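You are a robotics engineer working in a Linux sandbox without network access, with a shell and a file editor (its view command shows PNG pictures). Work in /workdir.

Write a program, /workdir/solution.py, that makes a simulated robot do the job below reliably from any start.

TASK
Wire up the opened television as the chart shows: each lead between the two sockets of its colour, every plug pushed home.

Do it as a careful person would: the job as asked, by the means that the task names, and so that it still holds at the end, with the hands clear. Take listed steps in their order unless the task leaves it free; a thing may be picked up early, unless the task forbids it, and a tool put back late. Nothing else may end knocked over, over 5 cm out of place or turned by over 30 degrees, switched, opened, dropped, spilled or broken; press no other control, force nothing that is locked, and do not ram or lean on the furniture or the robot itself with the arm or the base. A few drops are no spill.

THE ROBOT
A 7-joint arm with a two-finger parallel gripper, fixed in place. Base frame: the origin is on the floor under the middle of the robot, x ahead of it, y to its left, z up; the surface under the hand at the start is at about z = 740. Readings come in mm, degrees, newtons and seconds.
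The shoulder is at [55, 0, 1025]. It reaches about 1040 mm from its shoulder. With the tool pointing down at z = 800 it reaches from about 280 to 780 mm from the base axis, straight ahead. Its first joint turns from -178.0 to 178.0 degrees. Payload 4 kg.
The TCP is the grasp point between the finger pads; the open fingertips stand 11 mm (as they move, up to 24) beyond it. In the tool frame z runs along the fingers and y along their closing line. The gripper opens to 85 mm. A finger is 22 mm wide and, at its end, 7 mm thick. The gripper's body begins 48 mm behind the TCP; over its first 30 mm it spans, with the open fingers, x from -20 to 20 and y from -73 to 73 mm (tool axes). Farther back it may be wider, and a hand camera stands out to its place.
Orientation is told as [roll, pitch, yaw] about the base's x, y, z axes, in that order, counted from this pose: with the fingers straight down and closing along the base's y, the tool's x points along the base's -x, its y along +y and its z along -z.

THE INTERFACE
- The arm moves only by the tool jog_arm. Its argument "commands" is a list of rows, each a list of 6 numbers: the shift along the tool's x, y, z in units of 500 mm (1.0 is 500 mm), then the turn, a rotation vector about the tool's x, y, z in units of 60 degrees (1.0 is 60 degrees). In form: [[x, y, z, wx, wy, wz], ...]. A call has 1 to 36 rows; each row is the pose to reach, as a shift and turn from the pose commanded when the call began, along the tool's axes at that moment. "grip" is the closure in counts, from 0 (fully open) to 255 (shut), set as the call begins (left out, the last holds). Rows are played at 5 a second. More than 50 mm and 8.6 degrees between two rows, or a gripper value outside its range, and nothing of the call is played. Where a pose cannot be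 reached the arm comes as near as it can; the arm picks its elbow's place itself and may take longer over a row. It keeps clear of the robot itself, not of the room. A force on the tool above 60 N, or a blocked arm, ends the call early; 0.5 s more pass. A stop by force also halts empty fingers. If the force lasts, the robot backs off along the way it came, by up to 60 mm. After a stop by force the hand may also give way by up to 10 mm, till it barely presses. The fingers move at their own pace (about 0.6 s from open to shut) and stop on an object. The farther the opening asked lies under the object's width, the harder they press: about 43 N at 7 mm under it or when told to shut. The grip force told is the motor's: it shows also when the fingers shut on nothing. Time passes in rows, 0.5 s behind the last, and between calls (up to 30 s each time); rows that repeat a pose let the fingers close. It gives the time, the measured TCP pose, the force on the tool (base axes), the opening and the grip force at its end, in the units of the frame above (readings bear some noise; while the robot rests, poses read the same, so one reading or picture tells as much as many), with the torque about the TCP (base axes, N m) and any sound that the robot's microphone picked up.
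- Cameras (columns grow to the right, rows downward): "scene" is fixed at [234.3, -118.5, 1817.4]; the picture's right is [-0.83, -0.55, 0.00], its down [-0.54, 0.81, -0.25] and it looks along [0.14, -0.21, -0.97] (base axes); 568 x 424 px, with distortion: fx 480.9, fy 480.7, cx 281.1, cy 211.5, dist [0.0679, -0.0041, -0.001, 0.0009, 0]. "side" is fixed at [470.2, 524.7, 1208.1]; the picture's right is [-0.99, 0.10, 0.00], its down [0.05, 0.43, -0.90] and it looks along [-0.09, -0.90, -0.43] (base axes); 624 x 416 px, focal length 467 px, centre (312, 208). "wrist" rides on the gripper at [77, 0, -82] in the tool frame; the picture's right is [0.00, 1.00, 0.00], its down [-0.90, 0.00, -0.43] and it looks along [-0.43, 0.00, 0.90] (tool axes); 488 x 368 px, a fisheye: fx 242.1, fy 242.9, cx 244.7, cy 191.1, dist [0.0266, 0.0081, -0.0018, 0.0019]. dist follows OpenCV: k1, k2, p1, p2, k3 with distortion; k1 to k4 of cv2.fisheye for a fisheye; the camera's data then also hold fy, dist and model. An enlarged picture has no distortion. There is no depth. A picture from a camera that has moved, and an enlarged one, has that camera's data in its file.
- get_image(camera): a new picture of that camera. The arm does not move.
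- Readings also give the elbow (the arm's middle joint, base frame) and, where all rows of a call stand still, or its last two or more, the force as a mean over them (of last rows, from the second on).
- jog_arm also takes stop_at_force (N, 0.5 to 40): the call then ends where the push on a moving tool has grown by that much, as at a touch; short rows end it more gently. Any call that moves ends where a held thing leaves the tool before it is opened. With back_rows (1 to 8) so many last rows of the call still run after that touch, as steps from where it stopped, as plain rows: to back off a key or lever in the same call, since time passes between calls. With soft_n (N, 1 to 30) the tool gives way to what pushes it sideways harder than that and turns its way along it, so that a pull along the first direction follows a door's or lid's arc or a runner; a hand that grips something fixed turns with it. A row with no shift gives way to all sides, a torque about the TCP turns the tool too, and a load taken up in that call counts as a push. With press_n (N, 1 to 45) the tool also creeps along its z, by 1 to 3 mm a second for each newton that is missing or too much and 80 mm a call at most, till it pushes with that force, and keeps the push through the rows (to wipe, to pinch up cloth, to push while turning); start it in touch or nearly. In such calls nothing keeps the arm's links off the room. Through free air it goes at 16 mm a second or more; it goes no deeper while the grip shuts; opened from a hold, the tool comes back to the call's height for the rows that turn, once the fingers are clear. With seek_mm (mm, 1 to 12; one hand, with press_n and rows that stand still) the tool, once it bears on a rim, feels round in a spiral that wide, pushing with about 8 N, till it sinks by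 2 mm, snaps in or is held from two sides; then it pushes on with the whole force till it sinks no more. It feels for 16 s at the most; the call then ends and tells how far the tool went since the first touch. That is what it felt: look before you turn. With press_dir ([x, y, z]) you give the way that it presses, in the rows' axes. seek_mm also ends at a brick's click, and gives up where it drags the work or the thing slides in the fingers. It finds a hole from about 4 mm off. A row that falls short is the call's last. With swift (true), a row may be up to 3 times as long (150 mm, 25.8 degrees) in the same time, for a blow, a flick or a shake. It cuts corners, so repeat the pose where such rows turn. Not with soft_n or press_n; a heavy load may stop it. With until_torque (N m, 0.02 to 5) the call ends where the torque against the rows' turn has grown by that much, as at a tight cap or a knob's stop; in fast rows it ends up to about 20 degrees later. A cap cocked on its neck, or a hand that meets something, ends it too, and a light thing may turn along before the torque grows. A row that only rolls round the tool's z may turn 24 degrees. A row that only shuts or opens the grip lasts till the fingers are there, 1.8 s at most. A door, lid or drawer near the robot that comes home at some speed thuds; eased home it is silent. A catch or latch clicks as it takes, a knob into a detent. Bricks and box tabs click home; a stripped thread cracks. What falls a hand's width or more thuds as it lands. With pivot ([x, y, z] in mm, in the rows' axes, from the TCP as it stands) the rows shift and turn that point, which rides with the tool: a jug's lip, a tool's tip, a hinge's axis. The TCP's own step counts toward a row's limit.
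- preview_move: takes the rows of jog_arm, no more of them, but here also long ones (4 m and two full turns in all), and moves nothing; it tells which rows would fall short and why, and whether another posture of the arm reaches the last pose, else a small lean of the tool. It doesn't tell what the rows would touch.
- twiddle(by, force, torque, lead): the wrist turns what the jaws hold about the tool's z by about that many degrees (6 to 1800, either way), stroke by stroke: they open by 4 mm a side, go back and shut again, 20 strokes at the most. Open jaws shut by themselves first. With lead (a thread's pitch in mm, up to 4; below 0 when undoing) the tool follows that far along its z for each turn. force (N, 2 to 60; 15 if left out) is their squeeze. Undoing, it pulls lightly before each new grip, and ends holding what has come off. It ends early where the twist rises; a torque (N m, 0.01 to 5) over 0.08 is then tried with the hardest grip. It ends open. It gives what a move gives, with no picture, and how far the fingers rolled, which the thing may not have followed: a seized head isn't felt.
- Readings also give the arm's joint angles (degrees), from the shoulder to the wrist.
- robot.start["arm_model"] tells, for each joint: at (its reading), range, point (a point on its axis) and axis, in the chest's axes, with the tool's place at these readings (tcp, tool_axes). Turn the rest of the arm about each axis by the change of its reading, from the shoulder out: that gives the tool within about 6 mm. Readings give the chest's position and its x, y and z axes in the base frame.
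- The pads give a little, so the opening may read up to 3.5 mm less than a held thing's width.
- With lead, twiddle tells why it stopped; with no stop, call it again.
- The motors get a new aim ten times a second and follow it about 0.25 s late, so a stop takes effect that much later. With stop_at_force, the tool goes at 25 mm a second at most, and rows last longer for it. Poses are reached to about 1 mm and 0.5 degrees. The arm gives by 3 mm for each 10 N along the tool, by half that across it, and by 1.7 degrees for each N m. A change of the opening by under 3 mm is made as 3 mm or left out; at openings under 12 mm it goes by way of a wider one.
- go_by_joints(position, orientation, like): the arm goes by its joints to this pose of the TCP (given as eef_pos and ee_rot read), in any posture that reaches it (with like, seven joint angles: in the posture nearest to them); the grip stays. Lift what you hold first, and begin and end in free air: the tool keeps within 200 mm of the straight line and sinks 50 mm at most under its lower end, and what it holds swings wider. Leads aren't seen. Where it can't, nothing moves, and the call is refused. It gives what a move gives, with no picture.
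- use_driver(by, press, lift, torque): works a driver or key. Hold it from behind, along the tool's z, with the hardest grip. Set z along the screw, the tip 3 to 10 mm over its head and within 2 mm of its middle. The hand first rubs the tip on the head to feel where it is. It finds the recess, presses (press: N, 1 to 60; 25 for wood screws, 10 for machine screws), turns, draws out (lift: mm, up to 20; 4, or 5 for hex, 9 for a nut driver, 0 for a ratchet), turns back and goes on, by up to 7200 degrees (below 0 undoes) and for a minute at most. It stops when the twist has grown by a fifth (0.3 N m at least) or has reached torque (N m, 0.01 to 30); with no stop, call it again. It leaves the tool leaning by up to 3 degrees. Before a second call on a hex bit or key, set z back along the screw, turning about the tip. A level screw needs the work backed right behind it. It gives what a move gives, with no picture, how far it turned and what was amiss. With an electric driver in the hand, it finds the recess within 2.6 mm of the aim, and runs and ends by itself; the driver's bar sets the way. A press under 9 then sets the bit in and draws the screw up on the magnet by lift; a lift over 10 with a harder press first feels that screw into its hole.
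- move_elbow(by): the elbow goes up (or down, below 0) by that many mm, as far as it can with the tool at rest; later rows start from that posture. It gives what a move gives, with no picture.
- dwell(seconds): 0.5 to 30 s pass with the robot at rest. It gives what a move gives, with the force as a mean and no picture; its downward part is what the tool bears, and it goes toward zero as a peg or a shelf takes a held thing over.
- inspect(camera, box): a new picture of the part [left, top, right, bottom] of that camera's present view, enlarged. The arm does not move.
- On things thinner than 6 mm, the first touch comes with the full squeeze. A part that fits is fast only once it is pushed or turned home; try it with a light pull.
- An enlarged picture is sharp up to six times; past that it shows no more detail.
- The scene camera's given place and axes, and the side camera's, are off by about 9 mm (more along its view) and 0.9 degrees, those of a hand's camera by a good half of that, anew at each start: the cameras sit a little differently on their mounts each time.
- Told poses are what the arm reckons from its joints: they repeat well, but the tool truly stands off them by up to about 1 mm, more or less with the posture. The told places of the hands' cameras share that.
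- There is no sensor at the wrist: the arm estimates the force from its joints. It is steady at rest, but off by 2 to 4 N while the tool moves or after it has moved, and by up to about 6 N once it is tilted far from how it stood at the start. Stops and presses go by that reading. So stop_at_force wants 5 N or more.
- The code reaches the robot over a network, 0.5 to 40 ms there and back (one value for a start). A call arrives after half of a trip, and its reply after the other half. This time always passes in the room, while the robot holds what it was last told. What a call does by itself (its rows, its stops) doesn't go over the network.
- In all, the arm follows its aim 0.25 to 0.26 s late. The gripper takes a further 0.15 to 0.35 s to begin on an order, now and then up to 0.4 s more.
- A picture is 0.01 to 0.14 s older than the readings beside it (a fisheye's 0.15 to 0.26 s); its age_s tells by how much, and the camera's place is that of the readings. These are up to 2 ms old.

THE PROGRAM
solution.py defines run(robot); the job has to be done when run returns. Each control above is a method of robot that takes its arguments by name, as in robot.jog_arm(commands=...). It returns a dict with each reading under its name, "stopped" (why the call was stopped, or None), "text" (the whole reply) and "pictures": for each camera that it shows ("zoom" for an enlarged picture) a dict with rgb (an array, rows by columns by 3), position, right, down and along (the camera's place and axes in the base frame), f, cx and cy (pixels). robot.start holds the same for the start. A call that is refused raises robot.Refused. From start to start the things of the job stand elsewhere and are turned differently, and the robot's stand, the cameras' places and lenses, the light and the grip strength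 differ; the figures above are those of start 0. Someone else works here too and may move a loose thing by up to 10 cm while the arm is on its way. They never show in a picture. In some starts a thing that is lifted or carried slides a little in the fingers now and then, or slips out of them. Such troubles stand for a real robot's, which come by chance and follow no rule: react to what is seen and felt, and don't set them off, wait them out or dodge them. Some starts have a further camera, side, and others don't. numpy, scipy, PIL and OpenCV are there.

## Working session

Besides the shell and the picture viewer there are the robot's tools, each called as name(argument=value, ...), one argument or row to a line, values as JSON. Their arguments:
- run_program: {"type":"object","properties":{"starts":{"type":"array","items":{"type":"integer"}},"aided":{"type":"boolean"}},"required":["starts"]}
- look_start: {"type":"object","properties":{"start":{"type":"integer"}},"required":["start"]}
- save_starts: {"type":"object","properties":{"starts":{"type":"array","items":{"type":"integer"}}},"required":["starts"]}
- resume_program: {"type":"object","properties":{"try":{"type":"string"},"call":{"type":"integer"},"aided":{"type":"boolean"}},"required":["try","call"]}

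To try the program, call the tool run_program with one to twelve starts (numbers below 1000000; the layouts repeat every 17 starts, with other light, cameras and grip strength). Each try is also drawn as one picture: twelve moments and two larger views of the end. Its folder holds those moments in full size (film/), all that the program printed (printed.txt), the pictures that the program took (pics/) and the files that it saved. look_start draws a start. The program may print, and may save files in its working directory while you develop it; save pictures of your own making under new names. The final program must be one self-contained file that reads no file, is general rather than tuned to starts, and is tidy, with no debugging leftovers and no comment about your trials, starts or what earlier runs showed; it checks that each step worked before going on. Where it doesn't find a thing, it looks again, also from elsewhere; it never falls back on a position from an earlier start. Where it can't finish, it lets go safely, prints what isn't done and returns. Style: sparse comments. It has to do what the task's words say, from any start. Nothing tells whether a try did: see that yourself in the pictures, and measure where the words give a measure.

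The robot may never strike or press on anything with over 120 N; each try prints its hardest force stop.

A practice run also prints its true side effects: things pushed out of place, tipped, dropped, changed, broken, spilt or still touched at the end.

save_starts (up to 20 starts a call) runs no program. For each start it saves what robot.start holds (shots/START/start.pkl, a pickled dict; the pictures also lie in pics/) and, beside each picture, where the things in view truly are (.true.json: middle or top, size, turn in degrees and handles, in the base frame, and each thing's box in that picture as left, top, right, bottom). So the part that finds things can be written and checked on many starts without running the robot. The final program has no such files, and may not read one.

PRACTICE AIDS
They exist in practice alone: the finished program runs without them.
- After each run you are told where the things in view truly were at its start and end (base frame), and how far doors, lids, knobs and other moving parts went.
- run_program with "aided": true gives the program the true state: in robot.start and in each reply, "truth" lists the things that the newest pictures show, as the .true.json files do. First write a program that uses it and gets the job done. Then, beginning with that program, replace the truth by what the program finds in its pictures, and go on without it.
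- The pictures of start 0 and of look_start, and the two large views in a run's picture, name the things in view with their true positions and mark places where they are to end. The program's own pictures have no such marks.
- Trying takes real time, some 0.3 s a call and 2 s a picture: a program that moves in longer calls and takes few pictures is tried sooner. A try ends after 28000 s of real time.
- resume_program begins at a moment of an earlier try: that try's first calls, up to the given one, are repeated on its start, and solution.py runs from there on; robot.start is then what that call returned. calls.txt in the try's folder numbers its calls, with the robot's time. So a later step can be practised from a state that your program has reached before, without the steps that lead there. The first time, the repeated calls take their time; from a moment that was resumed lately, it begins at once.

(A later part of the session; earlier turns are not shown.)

run_program(
  starts=[0,6,9,11,13,15],
)

```text
start 0: the program ran to its end; ended at 37 s after 22 calls; force stops 0; side effects: none; picture: runs/011_start0/film.png
truly, at the start (base frame, mm): red lead middle [491.0, -131.0, 743.0]; red plug middle [418.0, -49.0, 746.0], turned 41.0 degrees; red plug middle [564.0, -215.0, 746.0], turned -139.0 degrees; green lead middle [648.0, -139.0, 743.0]; green plug middle [542.0, -110.0, 747.0], turned 76.0 degrees; green plug middle [753.0, -172.0, 746.0], turned -108.0 degrees; orange lead middle [567.0, -121.0, 743.0]; orange plug middle [489.0, -43.0, 746.0], turned 47.0 degrees; orange plug middle [643.0, -202.0, 746.0], turned -136.0 degrees; purple lead middle [615.0, -12.0, 743.0]; purple plug middle [526.0, 54.0, 746.0], turned 53.0 degrees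; purple plug middle [702.0, -80.0, 746.0], turned -127.0 degrees; yellow lead middle [135.0, -487.0, 743.0]; yellow plug middle [58.0, -407.0, 746.0], turned 44.0 degrees; yellow plug middle [211.0, -568.0, 746.0], turned -136.0 degrees; blue lead middle [225.0, -567.0, 744.0]
truly, at the end (base frame, mm): red lead middle [491.0, -131.0, 743.0]; red plug middle [418.0, -49.0, 746.0], turned 41.0 degrees; red plug middle [564.0, -215.0, 746.0], turned -139.0 degrees; green lead middle [648.0, -139.0, 743.0]; green plug middle [542.0, -110.0, 747.0], turned 76.0 degrees; green plug middle [753.0, -172.0, 746.0], turned -108.0 degrees; orange lead middle [567.0, -121.0, 743.0]; orange plug middle [489.0, -43.0, 746.0], turned 47.0 degrees; orange plug middle [643.0, -202.0, 746.0], turned -136.0 degrees; purple lead middle [615.0, -12.0, 743.0]; purple plug middle [526.0, 54.0, 746.0], turned 53.0 degrees; purple plug middle [702.0, -80.0, 746.0], turned -127.0 degrees; yellow lead middle [135.0, -487.0, 743.0]; yellow plug middle [58.0, -407.0, 746.0], turned 44.0 degrees; yellow plug middle [211.0, -568.0, 746.0], turned -136.0 degrees; blue lead middle [225.0, -567.0, 744.0]
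[  60.     0.  1024.8] 420.7657893153447 314.3409185849148 309.50008077543373 [-76.19953488   0.33299372  82.6       ]
0.61373365 [ 354.35101855 -348.3850668   777.        ] [-45.   0.   0.]
[ 471.3 -252.7  949.2] [ 1.35e+02  1.00e-01 -1.00e-01] [-33.9  28.4  -3.4  87.4   1.7  64.1 -14.8]
[ 259.5 -466.3  947.7] [ 1.35e+02  1.00e-01 -1.00e-01] [-66.5  31.4   1.1  82.4  -0.8  66.2  22.7]
[ 296.1 -406.5  927.7] [-1.351e+02  1.990e+01 -1.000e-01] [-88.2  37.2 -28.   85.   -2.5  68.1 110.3]
[ 326.5 -375.8  877.6] [-1.35e+02 -1.80e+01  1.00e-01] [-50.   32.4 -10.6 100.1  30.   53.3  66.6]
[ 227.1 -434.   946.5] [ 1.352e+02  1.500e+01 -1.000e-01] [-75.   18.7  -1.3 105.9 -10.1  42.7  35.6]
[ 413.  -290.7  927.7] [4.51000000e+01 2.03000000e+01 6.36110936e-15] [  5.4  38.3  53.   93.1 -10.6  63.4 -88.9]
[ 381.8 -320.2  876.2] [ 44.7 -18.3   0. ] [-35.   35.6  33.7  99.7 -41.2  63.5 -47.2]
[-2.03564388e+00 -9.30277189e+00  6.83061796e+00 -5.63943548e-03
 -7.93387338e-02  1.56295898e-01] 777.4573291033239
[ 616.6 -114.5 1050.4] [135.    0.    0.2] [ -3.7  37.5  18.1  53.3 -10.8  90.7 -26.9]
[ 121.6 -610.8 1047.5] [ 1.351e+02 -1.000e-01 -1.000e-01] [-78.4  46.2  19.3  37.3 -13.9  98.1  45.2]

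start 6: the program ran to its end; ended at 40 s after 22 calls; force stops 0; side effects: none; picture: runs/011_start6/film.png
truly, at the start (base frame, mm): red lead middle [490.0, 303.0, 743.0]; red plug middle [399.0, 366.0, 747.0], turned 57.0 degrees; red plug middle [581.0, 242.0, 746.0], turned -121.0 degrees; green lead middle [483.0, 314.0, 745.0]; green plug middle [375.0, 288.0, 747.0], turned 103.0 degrees; green plug middle [590.0, 340.0, 747.0], turned -77.0 degrees; orange lead middle [415.0, 376.0, 743.0]; orange plug middle [304.0, 377.0, 746.0], turned 89.0 degrees; orange plug middle [525.0, 373.0, 746.0], turned -91.0 degrees; purple lead middle [399.0, 436.0, 743.0]; purple plug middle [291.0, 462.0, 746.0], turned 76.0 degrees; purple plug middle [506.0, 410.0, 746.0], turned -104.0 degrees; yellow lead middle [447.0, -259.0, 743.0]; yellow plug middle [339.0, -282.0, 746.0], turned 102.0 degrees; yellow plug middle [555.0, -238.0, 746.0], turned -79.0 degrees; blue lead middle [419.0, -354.0, 743.0]
truly, at the end (base frame, mm): red lead middle [490.0, 303.0, 743.0]; red plug middle [399.0, 366.0, 747.0], turned 57.0 degrees; red plug middle [581.0, 242.0, 746.0], turned -121.0 degrees; green lead middle [483.0, 314.0, 745.0]; green plug middle [375.0, 288.0, 747.0], turned 103.0 degrees; green plug middle [590.0, 340.0, 747.0], turned -77.0 degrees; orange lead middle [415.0, 376.0, 743.0]; orange plug middle [304.0, 377.0, 746.0], turned 89.0 degrees; orange plug middle [525.0, 373.0, 746.0], turned -91.0 degrees; purple lead middle [399.0, 436.0, 743.0]; purple plug middle [291.0, 462.0, 746.0], turned 76.0 degrees; purple plug middle [506.0, 410.0, 746.0], turned -104.0 degrees; yellow lead middle [447.0, -259.0, 743.0]; yellow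 plug middle [339.0, -282.0, 746.0], turned 102.0 degrees; yellow plug middle [555.0, -238.0, 746.0], turned -79.0 degrees; blue lead middle [419.0, -354.0, 743.0]
[5.9900e+01 1.0000e-01 1.0248e+03] 420.77272283918245 314.3836010221446 309.5003231016084 [-78.4   0.6  81.8]
0.5983557 [404.  -4. 777.] [0. 0. 0.]
[419.1 146.5 947.6] [ 1.799e+02  1.000e-01 -2.000e-01] [  6.   18.4 -20.6 105.2   7.4  57.5 -29.6]
[ 420.3 -154.6  950. ] [-179.9   -0.2    0. ] [-31.3  18.  -10.3 104.2   3.8  58.3  19.5]
[404.1 -86.  927.5] [-89.6  19.9   0.4] [-56.   25.4 -36.4 107.7  -4.5  58.6 114.2]
[403.4 -43.4 877.4] [-90.2 -17.7   0. ] [ -4.4  22.2 -16.3 119.8  32.8  47.4  54.6]
[ 375.4 -153.6  947.3] [-179.8   14.8    0.6] [-35.2   5.   -2.5 124.  -11.7  38.8  41.2]
[404.2  78.1 928.4] [89.9 19.6 -0.1] [  44.5   20.8   22.2  109.7   12.    59.3 -120.1]
[403.7  35.6 877.1] [ 90.3 -18.   -0.1] [ -8.   21.2   2.7 120.2 -26.7  45.3 -59.1]
[-2.85886486  9.48640093 -9.62412344 -0.11675318 -0.31446006 -0.38006501] 777.3862590699053
[ 426.4  346.  1049.2] [ 1.798e+02 -1.000e-01  1.000e-01] [ 33.7  28.4 -16.6  69.6   7.9  83.2 -49.6]
[ 423.3 -354.  1050.1] [ 1.797e+02 -1.000e-01  0.000e+00] [-47.8  27.9  -5.8  69.1   2.8  83.2  42. ]

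start 9: the program ran to its end; ended at 38 s after 22 calls; force stops 0; side effects: none; picture: runs/011_start9/film.png
truly, at the start (base frame, mm): red lead middle [666.0, -180.0, 743.0]; red plug middle [590.0, -100.0, 746.0], turned 43.0 degrees; red plug middle [742.0, -261.0, 746.0], turned -136.0 degrees; green lead middle [795.0, -129.0, 743.0]; green plug middle [708.0, -61.0, 746.0], turned 49.0 degrees; green plug middle [887.0, -191.0, 746.0], turned -122.0 degrees; orange lead middle [748.0, -145.0, 743.0]; orange plug middle [675.0, -62.0, 746.0], turned 34.0 degrees; orange plug middle [836.0, -210.0, 746.0], turned -120.0 degrees; purple lead middle [887.0, -83.0, 743.0]; purple plug middle [786.0, -40.0, 746.0], turned 67.0 degrees; purple plug middle [989.0, -127.0, 746.0], turned -113.0 degrees; yellow lead middle [367.0, -641.0, 743.0]; yellow plug middle [285.0, -566.0, 746.0], turned 47.0 degrees; yellow plug middle [448.0, -716.0, 746.0], turned -133.0 degrees; blue lead middle [214.0, -571.0, 743.0]
truly, at the end (base frame, mm): red lead middle [666.0, -180.0, 743.0]; red plug middle [590.0, -100.0, 746.0], turned 43.0 degrees; red plug middle [742.0, -261.0, 746.0], turned -136.0 degrees; green lead middle [795.0, -129.0, 743.0]; green plug middle [708.0, -61.0, 746.0], turned 49.0 degrees; green plug middle [887.0, -191.0, 746.0], turned -122.0 degrees; orange lead middle [748.0, -145.0, 743.0]; orange plug middle [675.0, -62.0, 746.0], turned 34.0 degrees; orange plug middle [836.0, -210.0, 746.0], turned -120.0 degrees; purple lead middle [887.0, -83.0, 743.0]; purple plug middle [786.0, -40.0, 746.0], turned 67.0 degrees; purple plug middle [989.0, -127.0, 746.0], turned -113.0 degrees; yellow lead middle [367.0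, -641.0, 743.0]; yellow plug middle [285.0, -566.0, 746.0], turned 47.0 degrees; yellow plug middle [448.0, -716.0, 746.0], turned -133.0 degrees; blue lead middle [214.0, -571.0, 743.0]
[6.0100e+01 1.0000e-01 1.0246e+03] 420.7196149872591 314.2920327045369 309.50027463638867 [-77.1   0.4  82.4]
0.6408 [ 497.0274207  -352.67652243  777.        ] [-45.   0.   0.]
[ 614.  -257.7  948.2] [135.1   0.2   0.3] [-17.3  46.2  18.   55.7 -12.8  79.7 -12.6]
[ 401.3 -469.6  948.6] [1.351e+02 1.000e-01 0.000e+00] [-44.6  41.7  19.5  64.7 -13.3  75.6  17.9]
[ 439.5 -410.4  927.5] [-135.1   20.1   -0.2] [-63.9  42.9 -11.4  69.7 -12.6  72.2 104.5]
[ 468.6 -381.   876.7] [-1.351e+02 -1.770e+01 -1.000e-01] [-30.6  44.6   5.6  74.5  14.9  65.1  72.9]
[ 370.7 -437.7  947.6] [1.35e+02 1.52e+01 1.00e-01] [-44.1  26.3  18.1  94.4 -16.   46.5  24. ]
[ 554.6 -293.6  926.7] [45.1 20.1 -0.1] [  0.2  53.8  51.9  61.1 -19.7  82.1 -93.9]
[ 524.3 -325.2  877.2] [ 44.8 -18.1   0.1] [-26.6  46.1  34.2  78.4 -45.   70.8 -63.5]
[-1.53228500e+00  1.50640112e-01 -3.84961742e+00 -2.31936748e-03
  2.68203969e-01 -7.92683121e-02] 776.7886166442493
[ 685.5 -106.6 1048.8] [1.349e+02 0.000e+00 1.000e-01] [ -4.5  51.5  24.1  26.3 -19.1 104.  -29.8]
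[ 260.9 -601.6 1051.1] [ 1.351e+02 -1.000e-01  0.000e+00] [-66.7  51.6  23.3  25.6 -18.6 104.6  32. ]

start 11: the program ran to its end; ended at 37 s after 22 calls; force stops 0; side effects: none; picture: runs/011_start11/film.png
truly, at the start (base frame, mm): red lead middle [600.0, -375.0, 745.0]; red plug middle [543.0, -281.0, 747.0], turned 31.0 degrees; red plug middle [657.0, -470.0, 746.0], turned -148.0 degrees; green lead middle [522.0, -313.0, 745.0]; green plug middle [452.0, -228.0, 746.0], turned 42.0 degrees; green plug middle [586.0, -402.0, 755.0], turned -147.0 degrees; orange lead middle [579.0, -333.0, 744.0]; orange plug middle [481.0, -282.0, 747.0], turned 63.0 degrees; orange plug middle [677.0, -385.0, 746.0], turned -118.0 degrees; purple lead middle [691.0, -161.0, 743.0]; purple plug middle [590.0, -116.0, 746.0], turned 66.0 degrees; purple plug middle [791.0, -206.0, 746.0], turned -114.0 degrees; yellow lead middle [153.0, -691.0, 743.0]; yellow plug middle [68.0, -619.0, 746.0], turned 50.0 degrees; yellow plug middle [237.0, -762.0, 746.0], turned -130.0 degrees; blue lead middle [142.0, -814.0, 744.0]
truly, at the end (base frame, mm): red lead middle [600.0, -375.0, 745.0]; red plug middle [543.0, -281.0, 747.0], turned 31.0 degrees; red plug middle [657.0, -470.0, 746.0], turned -148.0 degrees; green lead middle [522.0, -313.0, 745.0]; green plug middle [452.0, -228.0, 746.0], turned 42.0 degrees; green plug middle [586.0, -402.0, 755.0], turned -147.0 degrees; orange lead middle [579.0, -333.0, 744.0]; orange plug middle [481.0, -282.0, 747.0], turned 63.0 degrees; orange plug middle [677.0, -385.0, 746.0], turned -118.0 degrees; purple lead middle [691.0, -161.0, 743.0]; purple plug middle [590.0, -116.0, 746.0], turned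 66.0 degrees; purple plug middle [791.0, -206.0, 746.0], turned -114.0 degrees; yellow lead middle [153.0, -691.0, 743.0]; yellow plug middle [68.0, -619.0, 746.0], turned 50.0 degrees; yellow plug middle [237.0, -762.0, 746.0], turned -130.0 degrees; blue lead middle [142.0, -814.0, 744.0]
[  59.9    0.  1024.7] 420.7787135112781 314.37946692933315 309.50085621852486 [-77.94456923  -0.24445036  82.7637866 ]
0.62944055 [ 358.14207491 -497.13291709  777.        ] [-44.   0.   0.]
[ 473.  -398.9  947.9] [136.1   0.    0. ] [-35.8  40.6  16.8  66.4 -11.2  74.5   7.8]
[ 265.3 -617.1  949. ] [136.1   0.    0. ] [-66.7  53.2  16.   40.7 -12.8  87.2  33.1]
[ 301.1 -555.8  927.3] [-1.339e+02  2.000e+01  1.000e-01] [-78.4  55.1  -9.2  44.4 -10.   90.5 119.2]
[ 330.9 -526.1  877.1] [-134.2  -18.1    0.2] [-49.8  44.3   7.2  75.4  15.1  57.9  92.9]
[ 232.7 -584.2  947.2] [136.3  14.8  -0.2] [-69.8  36.8  14.4  75.6 -20.8  58.2  46.3]
[ 416.1 -439.3  926.8] [45.8 20.3  0.2] [-13.6  49.1  54.7  74.  -19.5  69.2 -72.7]
[ 385.5 -468.3  876.8] [ 46.2 -18.2  -0.3] [-48.   50.7  34.6  68.8 -42.7  80.3 -47.2]
[-1.09895827 -2.12213998  6.06017366  0.08197839  0.0469258   0.52852635] 777.5578458750458
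[ 616.2 -259.7 1049.8] [ 1.358e+02 -1.000e-01  1.000e-01] [-17.1  46.6  26.4  37.1 -19.   99.1 -11.3]
[ 117.8 -630.2 1049.1] [ 1.362e+02  1.000e-01 -2.000e-01] [-79.2  51.1  25.5  27.4 -20.4 103.7  47.1]

start 13: the program ran to its end; ended at 40 s after 22 calls; force stops 0; side effects: none; picture: runs/011_start13/film.png
truly, at the start (base frame, mm): red lead middle [604.0, -101.0, 744.0]; red plug middle [524.0, -25.0, 750.0], turned 52.0 degrees; red plug middle [671.0, -188.0, 746.0], turned -146.0 degrees; green lead middle [558.0, -55.0, 745.0]; green plug middle [468.0, 9.0, 746.0], turned 50.0 degrees; green plug middle [655.0, -106.0, 747.0], turned -111.0 degrees; orange lead middle [714.0, -89.0, 743.0]; orange plug middle [623.0, -25.0, 746.0], turned 55.0 degrees; orange plug middle [804.0, -152.0, 746.0], turned -125.0 degrees; purple lead middle [651.0, 49.0, 743.0]; purple plug middle [543.0, 70.0, 746.0], turned 78.0 degrees; purple plug middle [759.0, 26.0, 746.0], turned -102.0 degrees; yellow lead middle [258.0, -556.0, 743.0]; yellow plug middle [172.0, -487.0, 746.0], turned 49.0 degrees; yellow plug middle [343.0, -626.0, 746.0], turned -132.0 degrees; blue lead middle [206.0, -551.0, 743.0]
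truly, at the end (base frame, mm): red lead middle [604.0, -101.0, 744.0]; red plug middle [524.0, -25.0, 750.0], turned 52.0 degrees; red plug middle [671.0, -188.0, 746.0], turned -146.0 degrees; green lead middle [558.0, -55.0, 745.0]; green plug middle [468.0, 9.0, 746.0], turned 50.0 degrees; green plug middle [655.0, -106.0, 747.0], turned -111.0 degrees; orange lead middle [714.0, -89.0, 743.0]; orange plug middle [623.0, -25.0, 746.0], turned 55.0 degrees; orange plug middle [804.0, -152.0, 746.0], turned -125.0 degrees; purple lead middle [651.0, 49.0, 743.0]; purple plug middle [543.0, 70.0, 746.0], turned 78.0 degrees; purple plug middle [759.0, 26.0, 746.0], turned -102.0 degrees; yellow lead middle [258.0, -556.0, 743.0]; yellow plug middle [172.0, -487.0, 746.0], turned 49.0 degrees; yellow plug middle [343.0, -626.0, 746.0], turned -132.0 degrees; blue lead middle [206.0, -551.0, 743.0]
[ 6.0100e+01 -1.0000e-01  1.0247e+03] 420.75727254148615 314.348325992092 309.50006462034867 [-77.7   0.4  82.8]
0.64923936 [ 369.31254586 -275.86372041  777.        ] [-45.   0.   0.]
[ 486.8 -180.4  949. ] [1.351e+02 1.000e-01 1.000e-01] [-25.6  26.1  -3.9  91.3   2.1  62.6 -23.8]
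[ 273.4 -392.7  947.9] [135.    0.2   0. ] [-60.1  23.9   2.3  95.   -1.2  61.   17.8]
[ 311.4 -333.6  927.6] [-1.352e+02  2.030e+01  1.000e-01] [-85.4  29.6 -27.   98.1  -7.6  60.8 109.7]
[ 341.  -303.6  877.1] [-134.7  -18.    -0.3] [-42.   29.1 -10.9 106.5  29.   53.   58.2]
[ 242.4 -360.7  946.8] [ 1.351e+02  1.500e+01 -1.000e-01] [-65.9  11.    2.3 116.7 -10.1  39.   30.3]
[ 428.1 -218.3  926.4] [4.50000000e+01 2.00000000e+01 3.18055468e-15] [   9.9   33.7   43.6   95.9   -3.6   64.  -103.7]
[ 397. -248.  877.] [ 44.8 -17.8   0.2] [-30.2  29.2  27.2 108.7 -38.2  55.  -55.2]
[ 8.55251328  0.55530278  2.21521831 -0.16265001  0.61356994  0.49576097] 777.3734673170122
[ 630.3  -41.2 1050.2] [1.35e+02 1.00e-01 2.00e-01] [  0.8  37.7  11.5  52.2  -6.8  90.7 -36.8]
[ 135.7 -538.8 1048.1] [1.35e+02 1.00e-01 0.00e+00] [-74.1  33.3  16.   60.9  -8.8  86.8  43.1]

start 15: the program ran to its end; ended at 40 s after 22 calls; force stops 0; side effects: none; picture: runs/011_start15/film.png
truly, at the start (base frame, mm): red lead middle [472.0, 309.0, 744.0]; red plug middle [374.0, 360.0, 747.0], turned 58.0 degrees; red plug middle [573.0, 264.0, 746.0], turned -113.0 degrees; green lead middle [460.0, 366.0, 743.0]; green plug middle [361.0, 417.0, 746.0], turned 63.0 degrees; green plug middle [558.0, 315.0, 746.0], turned -117.0 degrees; orange lead middle [370.0, 342.0, 744.0]; orange plug middle [259.0, 334.0, 746.0], turned 93.0 degrees; orange plug middle [480.0, 346.0, 750.0], turned -89.0 degrees; purple lead middle [343.0, 437.0, 743.0]; purple plug middle [233.0, 423.0, 746.0], turned 97.0 degrees; purple plug middle [452.0, 450.0, 746.0], turned -83.0 degrees; yellow plug middle [258.0, -251.0, 746.0], turned 89.0 degrees; yellow plug middle [479.0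, -254.0, 746.0], turned -91.0 degrees; blue lead middle [370.0, -338.0, 743.0]; blue plug middle [262.0, -358.0, 746.0], turned 100.0 degrees
truly, at the end (base frame, mm): red lead middle [472.0, 309.0, 744.0]; red plug middle [374.0, 360.0, 747.0], turned 58.0 degrees; red plug middle [573.0, 264.0, 746.0], turned -113.0 degrees; green lead middle [460.0, 366.0, 743.0]; green plug middle [361.0, 417.0, 746.0], turned 63.0 degrees; green plug middle [558.0, 315.0, 746.0], turned -117.0 degrees; orange lead middle [370.0, 342.0, 744.0]; orange plug middle [259.0, 334.0, 746.0], turned 93.0 degrees; orange plug middle [480.0, 346.0, 750.0], turned -89.0 degrees; purple lead middle [343.0, 437.0, 743.0]; purple plug middle [233.0, 423.0, 746.0], turned 97.0 degrees; purple plug middle [452.0, 450.0, 746.0], turned -83.0 degrees; yellow lead middle [368.0, -252.0, 743.0]; yellow plug middle [258.0, -251.0, 746.0], turned 89.0 degrees; yellow plug middle [479.0, -254.0, 746.0], turned -91.0 degrees; blue lead middle [370.0, -338.0, 743.0]
[6.0100e+01 1.0000e-01 1.0248e+03] 420.7631186949866 314.3662650981 309.5002584813137 [-76.64404761  -0.7         82.46635657]
0.58364165 [396.   0. 777.] [0. 0. 0.]
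[410.6 150.5 948. ] [ 1.799e+02 -1.000e-01 -1.000e-01] [  2.1  18.6 -27.  106.    9.8  57.7 -33.3]
[ 412.4 -150.5  950.1] [1.8e+02 1.0e-01 1.0e-01] [-38.   17.5 -18.8 105.8   6.7  57.7  16.4]
[396.  -82.5 927.4] [-89.8  19.9  -0.2] [-61.7  27.1 -45.  108.7   0.   58.4 109.1]
[395.7 -39.1 876.7] [-90.2 -17.9   0.2] [ -7.1  22.1 -21.  121.1  35.   47.9  51. ]
[ 367.2 -150.3  947.2] [1.80e+02 1.48e+01 1.00e-01] [-40.1   4.1  -6.9 125.  -11.9  38.9  41.8]
[395.3  82.7 927. ] [90.2 20.1 -0.3] [  40.    19.9   13.8  110.7   15.5   59.8 -125.4]
[396.2  39.6 877.5] [ 89.6 -18.1   0.1] [-14.6  20.7  -6.2 121.3 -23.2  43.3 -63.9]
[-3.10294955 -2.81043583 -7.11089138 -0.11033768  0.49010834 -0.38991925] 776.709620728466
[ 414.7  350.  1049.3] [-179.7    0.     0. ] [ 30.1  28.6 -24.9  70.8  11.8  83.1 -53.4]
[ 414.3 -350.5 1050.5] [ 1.799e+02  1.000e-01 -1.000e-01] [-54.8  27.5 -16.9  70.8   7.7  82.7  38.7]
```

```bash
cd /workdir; ls runs; cat runs/*start6/printed.txt runs/*start11/printed.txt
```

```text
002_start15
003_start3
004_start3
005_start3
006_start3
007_start3
008_start3
009_start3
010_start3
011_start0
011_start11
011_start13
011_start15
011_start6
011_start9
[5.9900e+01 1.0000e-01 1.0248e+03] 420.77272283918245 314.3836010221446 309.5003231016084 [-78.4   0.6  81.8]
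0.5983557 [404.  -4. 777.] [0. 0. 0.]
[419.1 146.5 947.6] [ 1.799e+02  1.000e-01 -2.000e-01] [  6.   18.4 -20.6 105.2   7.4  57.5 -29.6]
[ 420.3 -154.6  950. ] [-179.9   -0.2    0. ] [-31.3  18.  -10.3 104.2   3.8  58.3  19.5]
[404.1 -86.  927.5] [-89.6  19.9   0.4] [-56.   25.4 -36.4 107.7  -4.5  58.6 114.2]
[403.4 -43.4 877.4] [-90.2 -17.7   0. ] [ -4.4  22.2 -16.3 119.8  32.8  47.4  54.6]
[ 375.4 -153.6  947.3] [-179.8   14.8    0.6] [-35.2   5.   -2.5 124.  -11.7  38.8  41.2]
[404.2  78.1 928.4] [89.9 19.6 -0.1] [  44.5   20.8   22.2  109.7   12.    59.3 -120.1]
[403.7  35.6 877.1] [ 90.3 -18.   -0.1] [ -8.   21.2   2.7 120.2 -26.7  45.3 -59.1]
[-2.85886486  9.48640093 -9.62412344 -0.11675318 -0.31446006 -0.38006501] 777.3862590699053
[ 426.4  346.  1049.2] [ 1.798e+02 -1.000e-01  1.000e-01] [ 33.7  28.4 -16.6  69.6   7.9  83.2 -49.6]
[ 423.3 -354.  1050.1] [ 1.797e+02 -1.000e-01  0.000e+00] [-47.8  27.9  -5.8  69.1   2.8  83.2  42. ]
[  59.9    0.  1024.7] 420.7787135112781 314.37946692933315 309.50085621852486 [-77.94456923  -0.24445036  82.7637866 ]
0.62944055 [ 358.14207491 -497.13291709  777.        ] [-44.   0.   0.]
[ 473.  -398.9  947.9] [136.1   0.    0. ] [-35.8  40.6  16.8  66.4 -11.2  74.5   7.8]
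[ 265.3 -617.1  949. ] [136.1   0.    0. ] [-66.7  53.2  16.   40.7 -12.8  87.2  33.1]
[ 301.1 -555.8  927.3] [-1.339e+02  2.000e+01  1.000e-01] [-78.4  55.1  -9.2  44.4 -10.   90.5 119.2]
[ 330.9 -526.1  877.1] [-134.2  -18.1    0.2] [-49.8  44.3   7.2  75.4  15.1  57.9  92.9]
[ 232.7 -584.2  947.2] [136.3  14.8  -0.2] [-69.8  36.8  14.4  75.6 -20.8  58.2  46.3]
[ 416.1 -439.3  926.8] [45.8 20.3  0.2] [-13.6  49.1  54.7  74.  -19.5  69.2 -72.7]
[ 385.5 -468.3  876.8] [ 46.2 -18.2  -0.3] [-48.   50.7  34.6  68.8 -42.7  80.3 -47.2]
[-1.09895827 -2.12213998  6.06017366  0.08197839  0.0469258   0.52852635] 777.5578458750458
[ 616.2 -259.7 1049.8] [ 1.358e+02 -1.000e-01  1.000e-01] [-17.1  46.6  26.4  37.1 -19.   99.1 -11.3]
[ 117.8 -630.2 1049.1] [ 1.362e+02  1.000e-01 -2.000e-01] [-79.2  51.1  25.5  27.4 -20.4 103.7  47.1]
```

```bash
cd /workdir && ls -la . src && cat src/a_model.py src/b_tv.py
```

```text
.:
total 2628
drwxr-xr-x  8 agent agent    4096 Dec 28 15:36 .
drwxr-xr-x 22 root  root     4096 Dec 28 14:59 ..
-rw-r--r--  1 agent agent 2592128 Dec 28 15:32 Z.npy
-rw-r--r--  1 agent agent    1137 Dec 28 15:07 base.py
-rwxr-xr-x  1 agent agent     222 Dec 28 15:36 build.sh
-rw-r--r--  1 agent agent    2562 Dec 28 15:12 calib0.py
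-rw-r--r--  1 agent agent    1743 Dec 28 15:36 dev1.py
-rw-r--r--  1 agent agent     370 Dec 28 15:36 dev_log.py
-rw-r--r--  1 agent agent     176 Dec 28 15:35 h3.npy
-rw-r--r--  1 agent agent     967 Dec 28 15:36 lib.py
-rw-r--r--  1 agent agent     647 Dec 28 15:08 mont.py
drwxr-xr-x  2 agent agent    4096 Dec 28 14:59 pics
drwxr-xr-x 17 agent agent    4096 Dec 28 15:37 runs
drwxr-xr-x 19 agent agent    4096 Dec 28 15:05 shots
-rw-r--r--  1 agent agent   28038 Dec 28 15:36 solution.py
drwxr-xr-x  2 agent agent    4096 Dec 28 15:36 src
drwxr-xr-x  3 agent agent    4096 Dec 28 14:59 start0
-rw-r--r--  1 agent agent    1439 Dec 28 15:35 t1.py
drwxr-xr-x  2 agent agent    4096 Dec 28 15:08 v

src:
total 40
drwxr-xr-x 2 agent agent 4096 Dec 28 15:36 .
drwxr-xr-x 8 agent agent 4096 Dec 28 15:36 ..
-rw-r--r-- 1 agent agent 6690 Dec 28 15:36 a_model.py
-rw-r--r-- 1 agent agent 3119 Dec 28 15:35 b_tv.py
-rw-r--r-- 1 agent agent 8418 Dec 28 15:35 c_fit.py
-rw-r--r-- 1 agent agent 8068 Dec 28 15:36 e_arm.py
"""Wires up the opened television: each lead between the two sockets of its colour."""
import cv2
import numpy as np
from scipy.optimize import least_squares
from scipy.spatial.transform import Rotation

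# Television frame: x towards the chart, y to the left, z up from the boards' faces (mm).
ROWS = {1: ('blue', 'orange', 'red', 'yellow', 'purple', 'green', 'white'),
        -1: ('orange', 'red', 'blue', 'yellow', 'white', 'purple', 'green')}
PITCH, FACE = 38.0, 95.0
SOCKET_DEPTH, SOCKET_TOP, SOCKET_WALL, MOUTH_Z = 14.0, 16.5, 3.5, 7.5
PLATE, TABLE = -6.0, -37.0
FRAME, MAT = (140.0, 215.0), (152.0, 227.0)
BOARDS = (('blue', -130, 92, -205, -95), ('amber', -18, 92, 95, 205), ('amber', 96, 130, -205, -95),
          ('green', 96, 130, 95, 205), ('green', -57, -21, 95, 205), ('grey', -130, 130, -90, 90))
# Tall parts on the boards: x from, x to, y from, y to, top.
PARTS = ((64, 76, -140, -128, 19), (17, 53, -184, -148, 14), (-46, -14, -198, -186, 19),
         (-100, -76, -197, -166, 10), (34, 64, 145, 181, 21), (74, 86, 169, 199, 19),
         (8, 20, 133, 145, 19), (8, 20, 186, 198, 19), (-116, -62, 136, 201, 16))

# Plug frame: x along the nose, z up, origin halfway between the back and the tip.
WIDTH = dict(red=20.0, blue=20.0, orange=16.0, yellow=16.0, purple=16.0, green=13.0, white=13.0)
BACK, SHOULDER, TIP, HALF_HEIGHT = -13.5, 6.5, 13.5, 6.5
NOSE_INSET, NOSE_HALF_HEIGHT, ROUND = 2.0, 3.0, 0.8
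RELIEF = (3.8, 2.7, 5.0)
MOUTH = (1.3, 3.4)
SPAN = 221.0

# Hand frame: at the TCP, z up the fingers, x away from the camera; a held plug has the same axes.
FINGERTIP, FINGER_HALF_WIDTH, FINGER_THICKNESS = 24.0, 11.0, 7.0
CAMERA = np.array([-77.0, 0.0, 82.0])

HUES = dict(red=(358, 9, 16), orange=(21, 9, 13), yellow=(51, 9, 14), green=(132, 25, 40),
            blue=(220, 14, 24), purple=(274, 16, 28), amber=(38, 8, 14), pink=(330, 12, 20))

FLIP = np.diag([-1.0, 1.0, -1.0])
UP = np.array([0.0, 0.0, 1.0])


def turn(yaw, pitch=0.0, roll=0.0):
    return Rotation.from_euler('xyz', [roll, pitch, yaw], degrees=True).as_matrix()


def wrap(angle):
    return (angle + 180.0) % 360.0 - 180.0


def unit(v):
    return v / (np.linalg.norm(v, axis=-1, keepdims=True) + 1e-12)


def ramp(x, zero, one):
    return np.clip((x - zero) / (one - zero), 0, 1)


class Pose:
    def __init__(self, p, R=None):
        self.p = np.array(p, float)
        self.R = np.eye(3) if R is None else np.array(R, float)

    def __mul__(self, other):
        return Pose(self.out(other.p), self.R @ other.R)

    def inverse(self):
        return Pose(-self.R.T @ self.p, self.R.T)

    def out(self, x):
        return np.asarray(x, float) @ self.R.T + self.p

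    def into(self, x):
        return (np.asarray(x, float) - self.p) @ self.R

    def shift(self, x=0.0, y=0.0, z=0.0):
        return Pose(self.out([x, y, z]), self.R)

    def lift(self, z):
        return Pose(self.p + z * UP, self.R)

    def nudge(self, d):
        return self * Pose(d[:3], Rotation.from_rotvec(d[3:6], degrees=True).as_matrix())

    def angles(self):
        """Yaw, pitch (nose down) and roll."""
        return Rotation.from_matrix(self.R).as_euler('xyz', degrees=True)[::-1]


class View:
    """A picture with its camera; `fix` corrects the camera's told place."""

    def __init__(self, picture, fix=np.zeros(6), hand=None, gap=85.0):
        self.rgb = np.ascontiguousarray(picture['rgb'], np.uint8)
        u, _, v = np.linalg.svd(np.array([picture['right'], picture['down'], picture['along']], float).T)
        self.told = Pose(picture['position'], u @ v)
        self.cam = self.told.nudge(fix)
        self.f = np.array([picture['f'], picture.get('fy', picture['f'])], float)
        self.c = np.array([picture['cx'], picture['cy']], float)
        self.model, self.dist = picture.get('model'), picture.get('dist')
        self.hand, self.gap, self.cache = hand, gap, {}

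    def project(self, X):
        x = self.cam.into(X)
        q = x[..., :2] / np.maximum(x[..., 2:], 1.0)
        if self.dist is not None:
            k, r2 = self.dist, np.minimum((q * q).sum(-1, keepdims=True), 1e4)
            if self.model == 'fisheye':
                t = np.arctan(np.sqrt(r2))
                q = q * t * np.polyval([k[3], k[2], k[1], k[0], 1], t * t) / np.sqrt(r2 + 1e-12)
            else:
                q = q * np.polyval([k[4], k[1], k[0], 1], np.minimum(r2, 1.0))
        return q * self.f + self.c

    def rays(self, uv):
        q = (np.asarray(uv, float) - self.c) / self.f
        return unit(np.concatenate([q, np.ones_like(q[..., :1])], -1) @ self.cam.R.T)

    def ground(self, uv, z):
        d = self.rays(uv)
        return self.cam.p + d * (z - self.cam.p[2]) / d[..., 2:]

    def scale(self, X):
        return self.f[0] / max(self.cam.into(X)[2], 1.0)

    def inside(self, uv, margin=0):
        h, w = self.rgb.shape[:2]
        return (uv >= margin).all(-1) & (uv[..., 0] <= w - 1 - margin) & (uv[..., 1] <= h - 1 - margin)

    def hidden(self, X):
        """Which points the fingers may hide."""
        if self.hand is None:
            return np.zeros(X.shape[:-1], bool)
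        eye, X = self.hand.into(self.cam.p), self.hand.into(X)
        tip, inner = np.interp(self.gap, (15, 35, 52, 85), (FINGERTIP, 23, 21, 12)), self.gap / 2 + 0.8
        eye = np.where(X[..., 1:2] < 0, eye * [1, -1, 1], eye)
        X = np.concatenate([X[..., :1], np.abs(X[..., 1:2]), X[..., 2:]], -1)
        return (blocked(eye, X, (-12, inner, -tip - 1), (12, inner + 9, 40 - tip))
                | blocked(eye, X, (-16, inner + 3, 17 - tip), (16, inner + 45, 90 - tip)))

    def share(self, colour):
        """How much each pixel looks like that colour, from 0 to 1."""
        if colour not in self.cache:
            self.cache[colour] = colour_share(self.rgb, colour)
        return self.cache[colour]


def sample(image, uv, border=cv2.BORDER_CONSTANT):
    return cv2.remap(image, uv.astype(np.float32), None, cv2.INTER_LINEAR, borderMode=border)


def grid(frame, half_x, half_y, step, z=0.0):
    xs, ys = np.arange(-half_x, half_x + 1e-6, step), np.arange(-half_y, half_y + 1e-6, step)
    return frame.out(np.stack(np.broadcast_arrays(xs[:, None], ys[None, :], z), -1))


def colour_share(rgb, colour):
    hue, sat, value = cv2.split(cv2.cvtColor(cv2.GaussianBlur(rgb.astype(np.float32), (0, 0), 0.7) / 255,
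                                             cv2.COLOR_RGB2HSV))
    if colour == 'grey':
        return ramp(sat, 0.25, 0.15) * ramp(value, 0.2, 0.3)
    centre, full, none = HUES[colour]
    least = 0.15 if colour == 'pink' else 0.3
    return ramp(np.abs(wrap(hue - centre)), none, full) * ramp(sat, least, least + 0.15) * ramp(value, 0.07, 0.14)


def match_television(view, frame, reach, step, yaws):
    """Slides and turns the boards' colour pattern over the view; gives the score and the pose."""
    uv = view.project(grid(frame, reach + 260, reach + 260, step))
    maps = {c: sample(view.share(c), uv) for c in ('blue', 'amber', 'green', 'grey')}
    best = (-1.0, frame)
    for yaw in yaws:
        cells = grid(Pose(np.zeros(3), turn(-yaw)), 260, 260, step)
        shapes = {c: np.zeros(cells.shape[:2], np.float32) for c in maps}
        for c, x0, x1, y0, y1 in BOARDS:
            shapes[c] += (ramp(np.minimum(cells[..., 0] - x0, x1 - cells[..., 0]), -step / 2, step / 2)
                          * ramp(np.minimum(cells[..., 1] - y0, y1 - cells[..., 1]), -step / 2, step / 2))
        score = np.prod([np.maximum(cv2.matchTemplate(maps[c], shapes[c] / shapes[c].sum(), cv2.TM_CCORR), 0) + 0.02
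                         for c in maps], 0) ** 0.25
        i, j = np.unravel_index(score.argmax(), score.shape)
        if score[i, j] > best[0]:
            best = (score[i, j], frame * Pose([i * step - reach, j * step - reach, 0], turn(yaw)))
    return best


def calibrate(pictures, tv):
    """Finds the hand camera's mounting error and the boards' height from print seen in several pictures."""
    sift, step, spots = cv2.SIFT_create(contrastThreshold=0.02), 0.5, []
    for picture in pictures:
        view = View(picture)
        uv = view.project(grid(tv, 150, 230, step)).astype(np.float32)
        flat = cv2.cvtColor(sample(view.rgb, uv), cv2.COLOR_RGB2GRAY)
        keys, codes = sift.detectAndCompute(flat, view.inside(uv, 6).astype(np.uint8))
        if len(keys) > 10:
            at = np.array([k.pt for k in keys], np.float32)
            spots.append((picture, at * step, sample(uv, at[None])[0], codes))
    pairs = []
    for i, a in enumerate(spots):
        for j, b in enumerate(spots[:i]):
            good = np.array([(m.queryIdx, m.trainIdx) for m, n in cv2.BFMatcher().knnMatch(a[3], b[3], k=2)
                             if m.distance < 0.75 * n.distance
                             and np.linalg.norm(a[1][m.queryIdx] - b[1][m.trainIdx]) < 40])
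            if len(good) > 8:
                good = good[::1 + len(good) // 120]
                pairs.append((i, j, a[2][good[:, 0]], b[2][good[:, 1]]))
    if len(pairs) < 5:
        return None

    def misfit(x):
        views = [View(s[0], x[:6]) for s in spots]
        gaps = [(views[i].ground(a, x[6]) - views[j].ground(b, x[6]))[:, :2].ravel() for i, j, a, b in pairs]
        return np.concatenate(gaps + [x[:3] / 20, x[3:6] / 2])

    x = np.r_[np.zeros(6), tv.p[2]]
    for loss, scale in (('soft_l1', 1.0), ('cauchy', 0.4)):
        fit = least_squares(misfit, x, loss=loss, f_scale=scale)
        x = fit.x
    return (x[:6], x[6]) if np.median(np.abs(fit.fun)) < 0.8 else None


def socket_pose(side, colour):
    """Pose of a plug that is home, in the television's frame."""
    return Pose([(3 - ROWS[side].index(colour)) * PITCH, side * (FACE - SHOULDER), MOUTH_Z], turn(90 * side))


SOCKETS = [(side, colour) for side in ROWS for colour in ROWS[side]]
```

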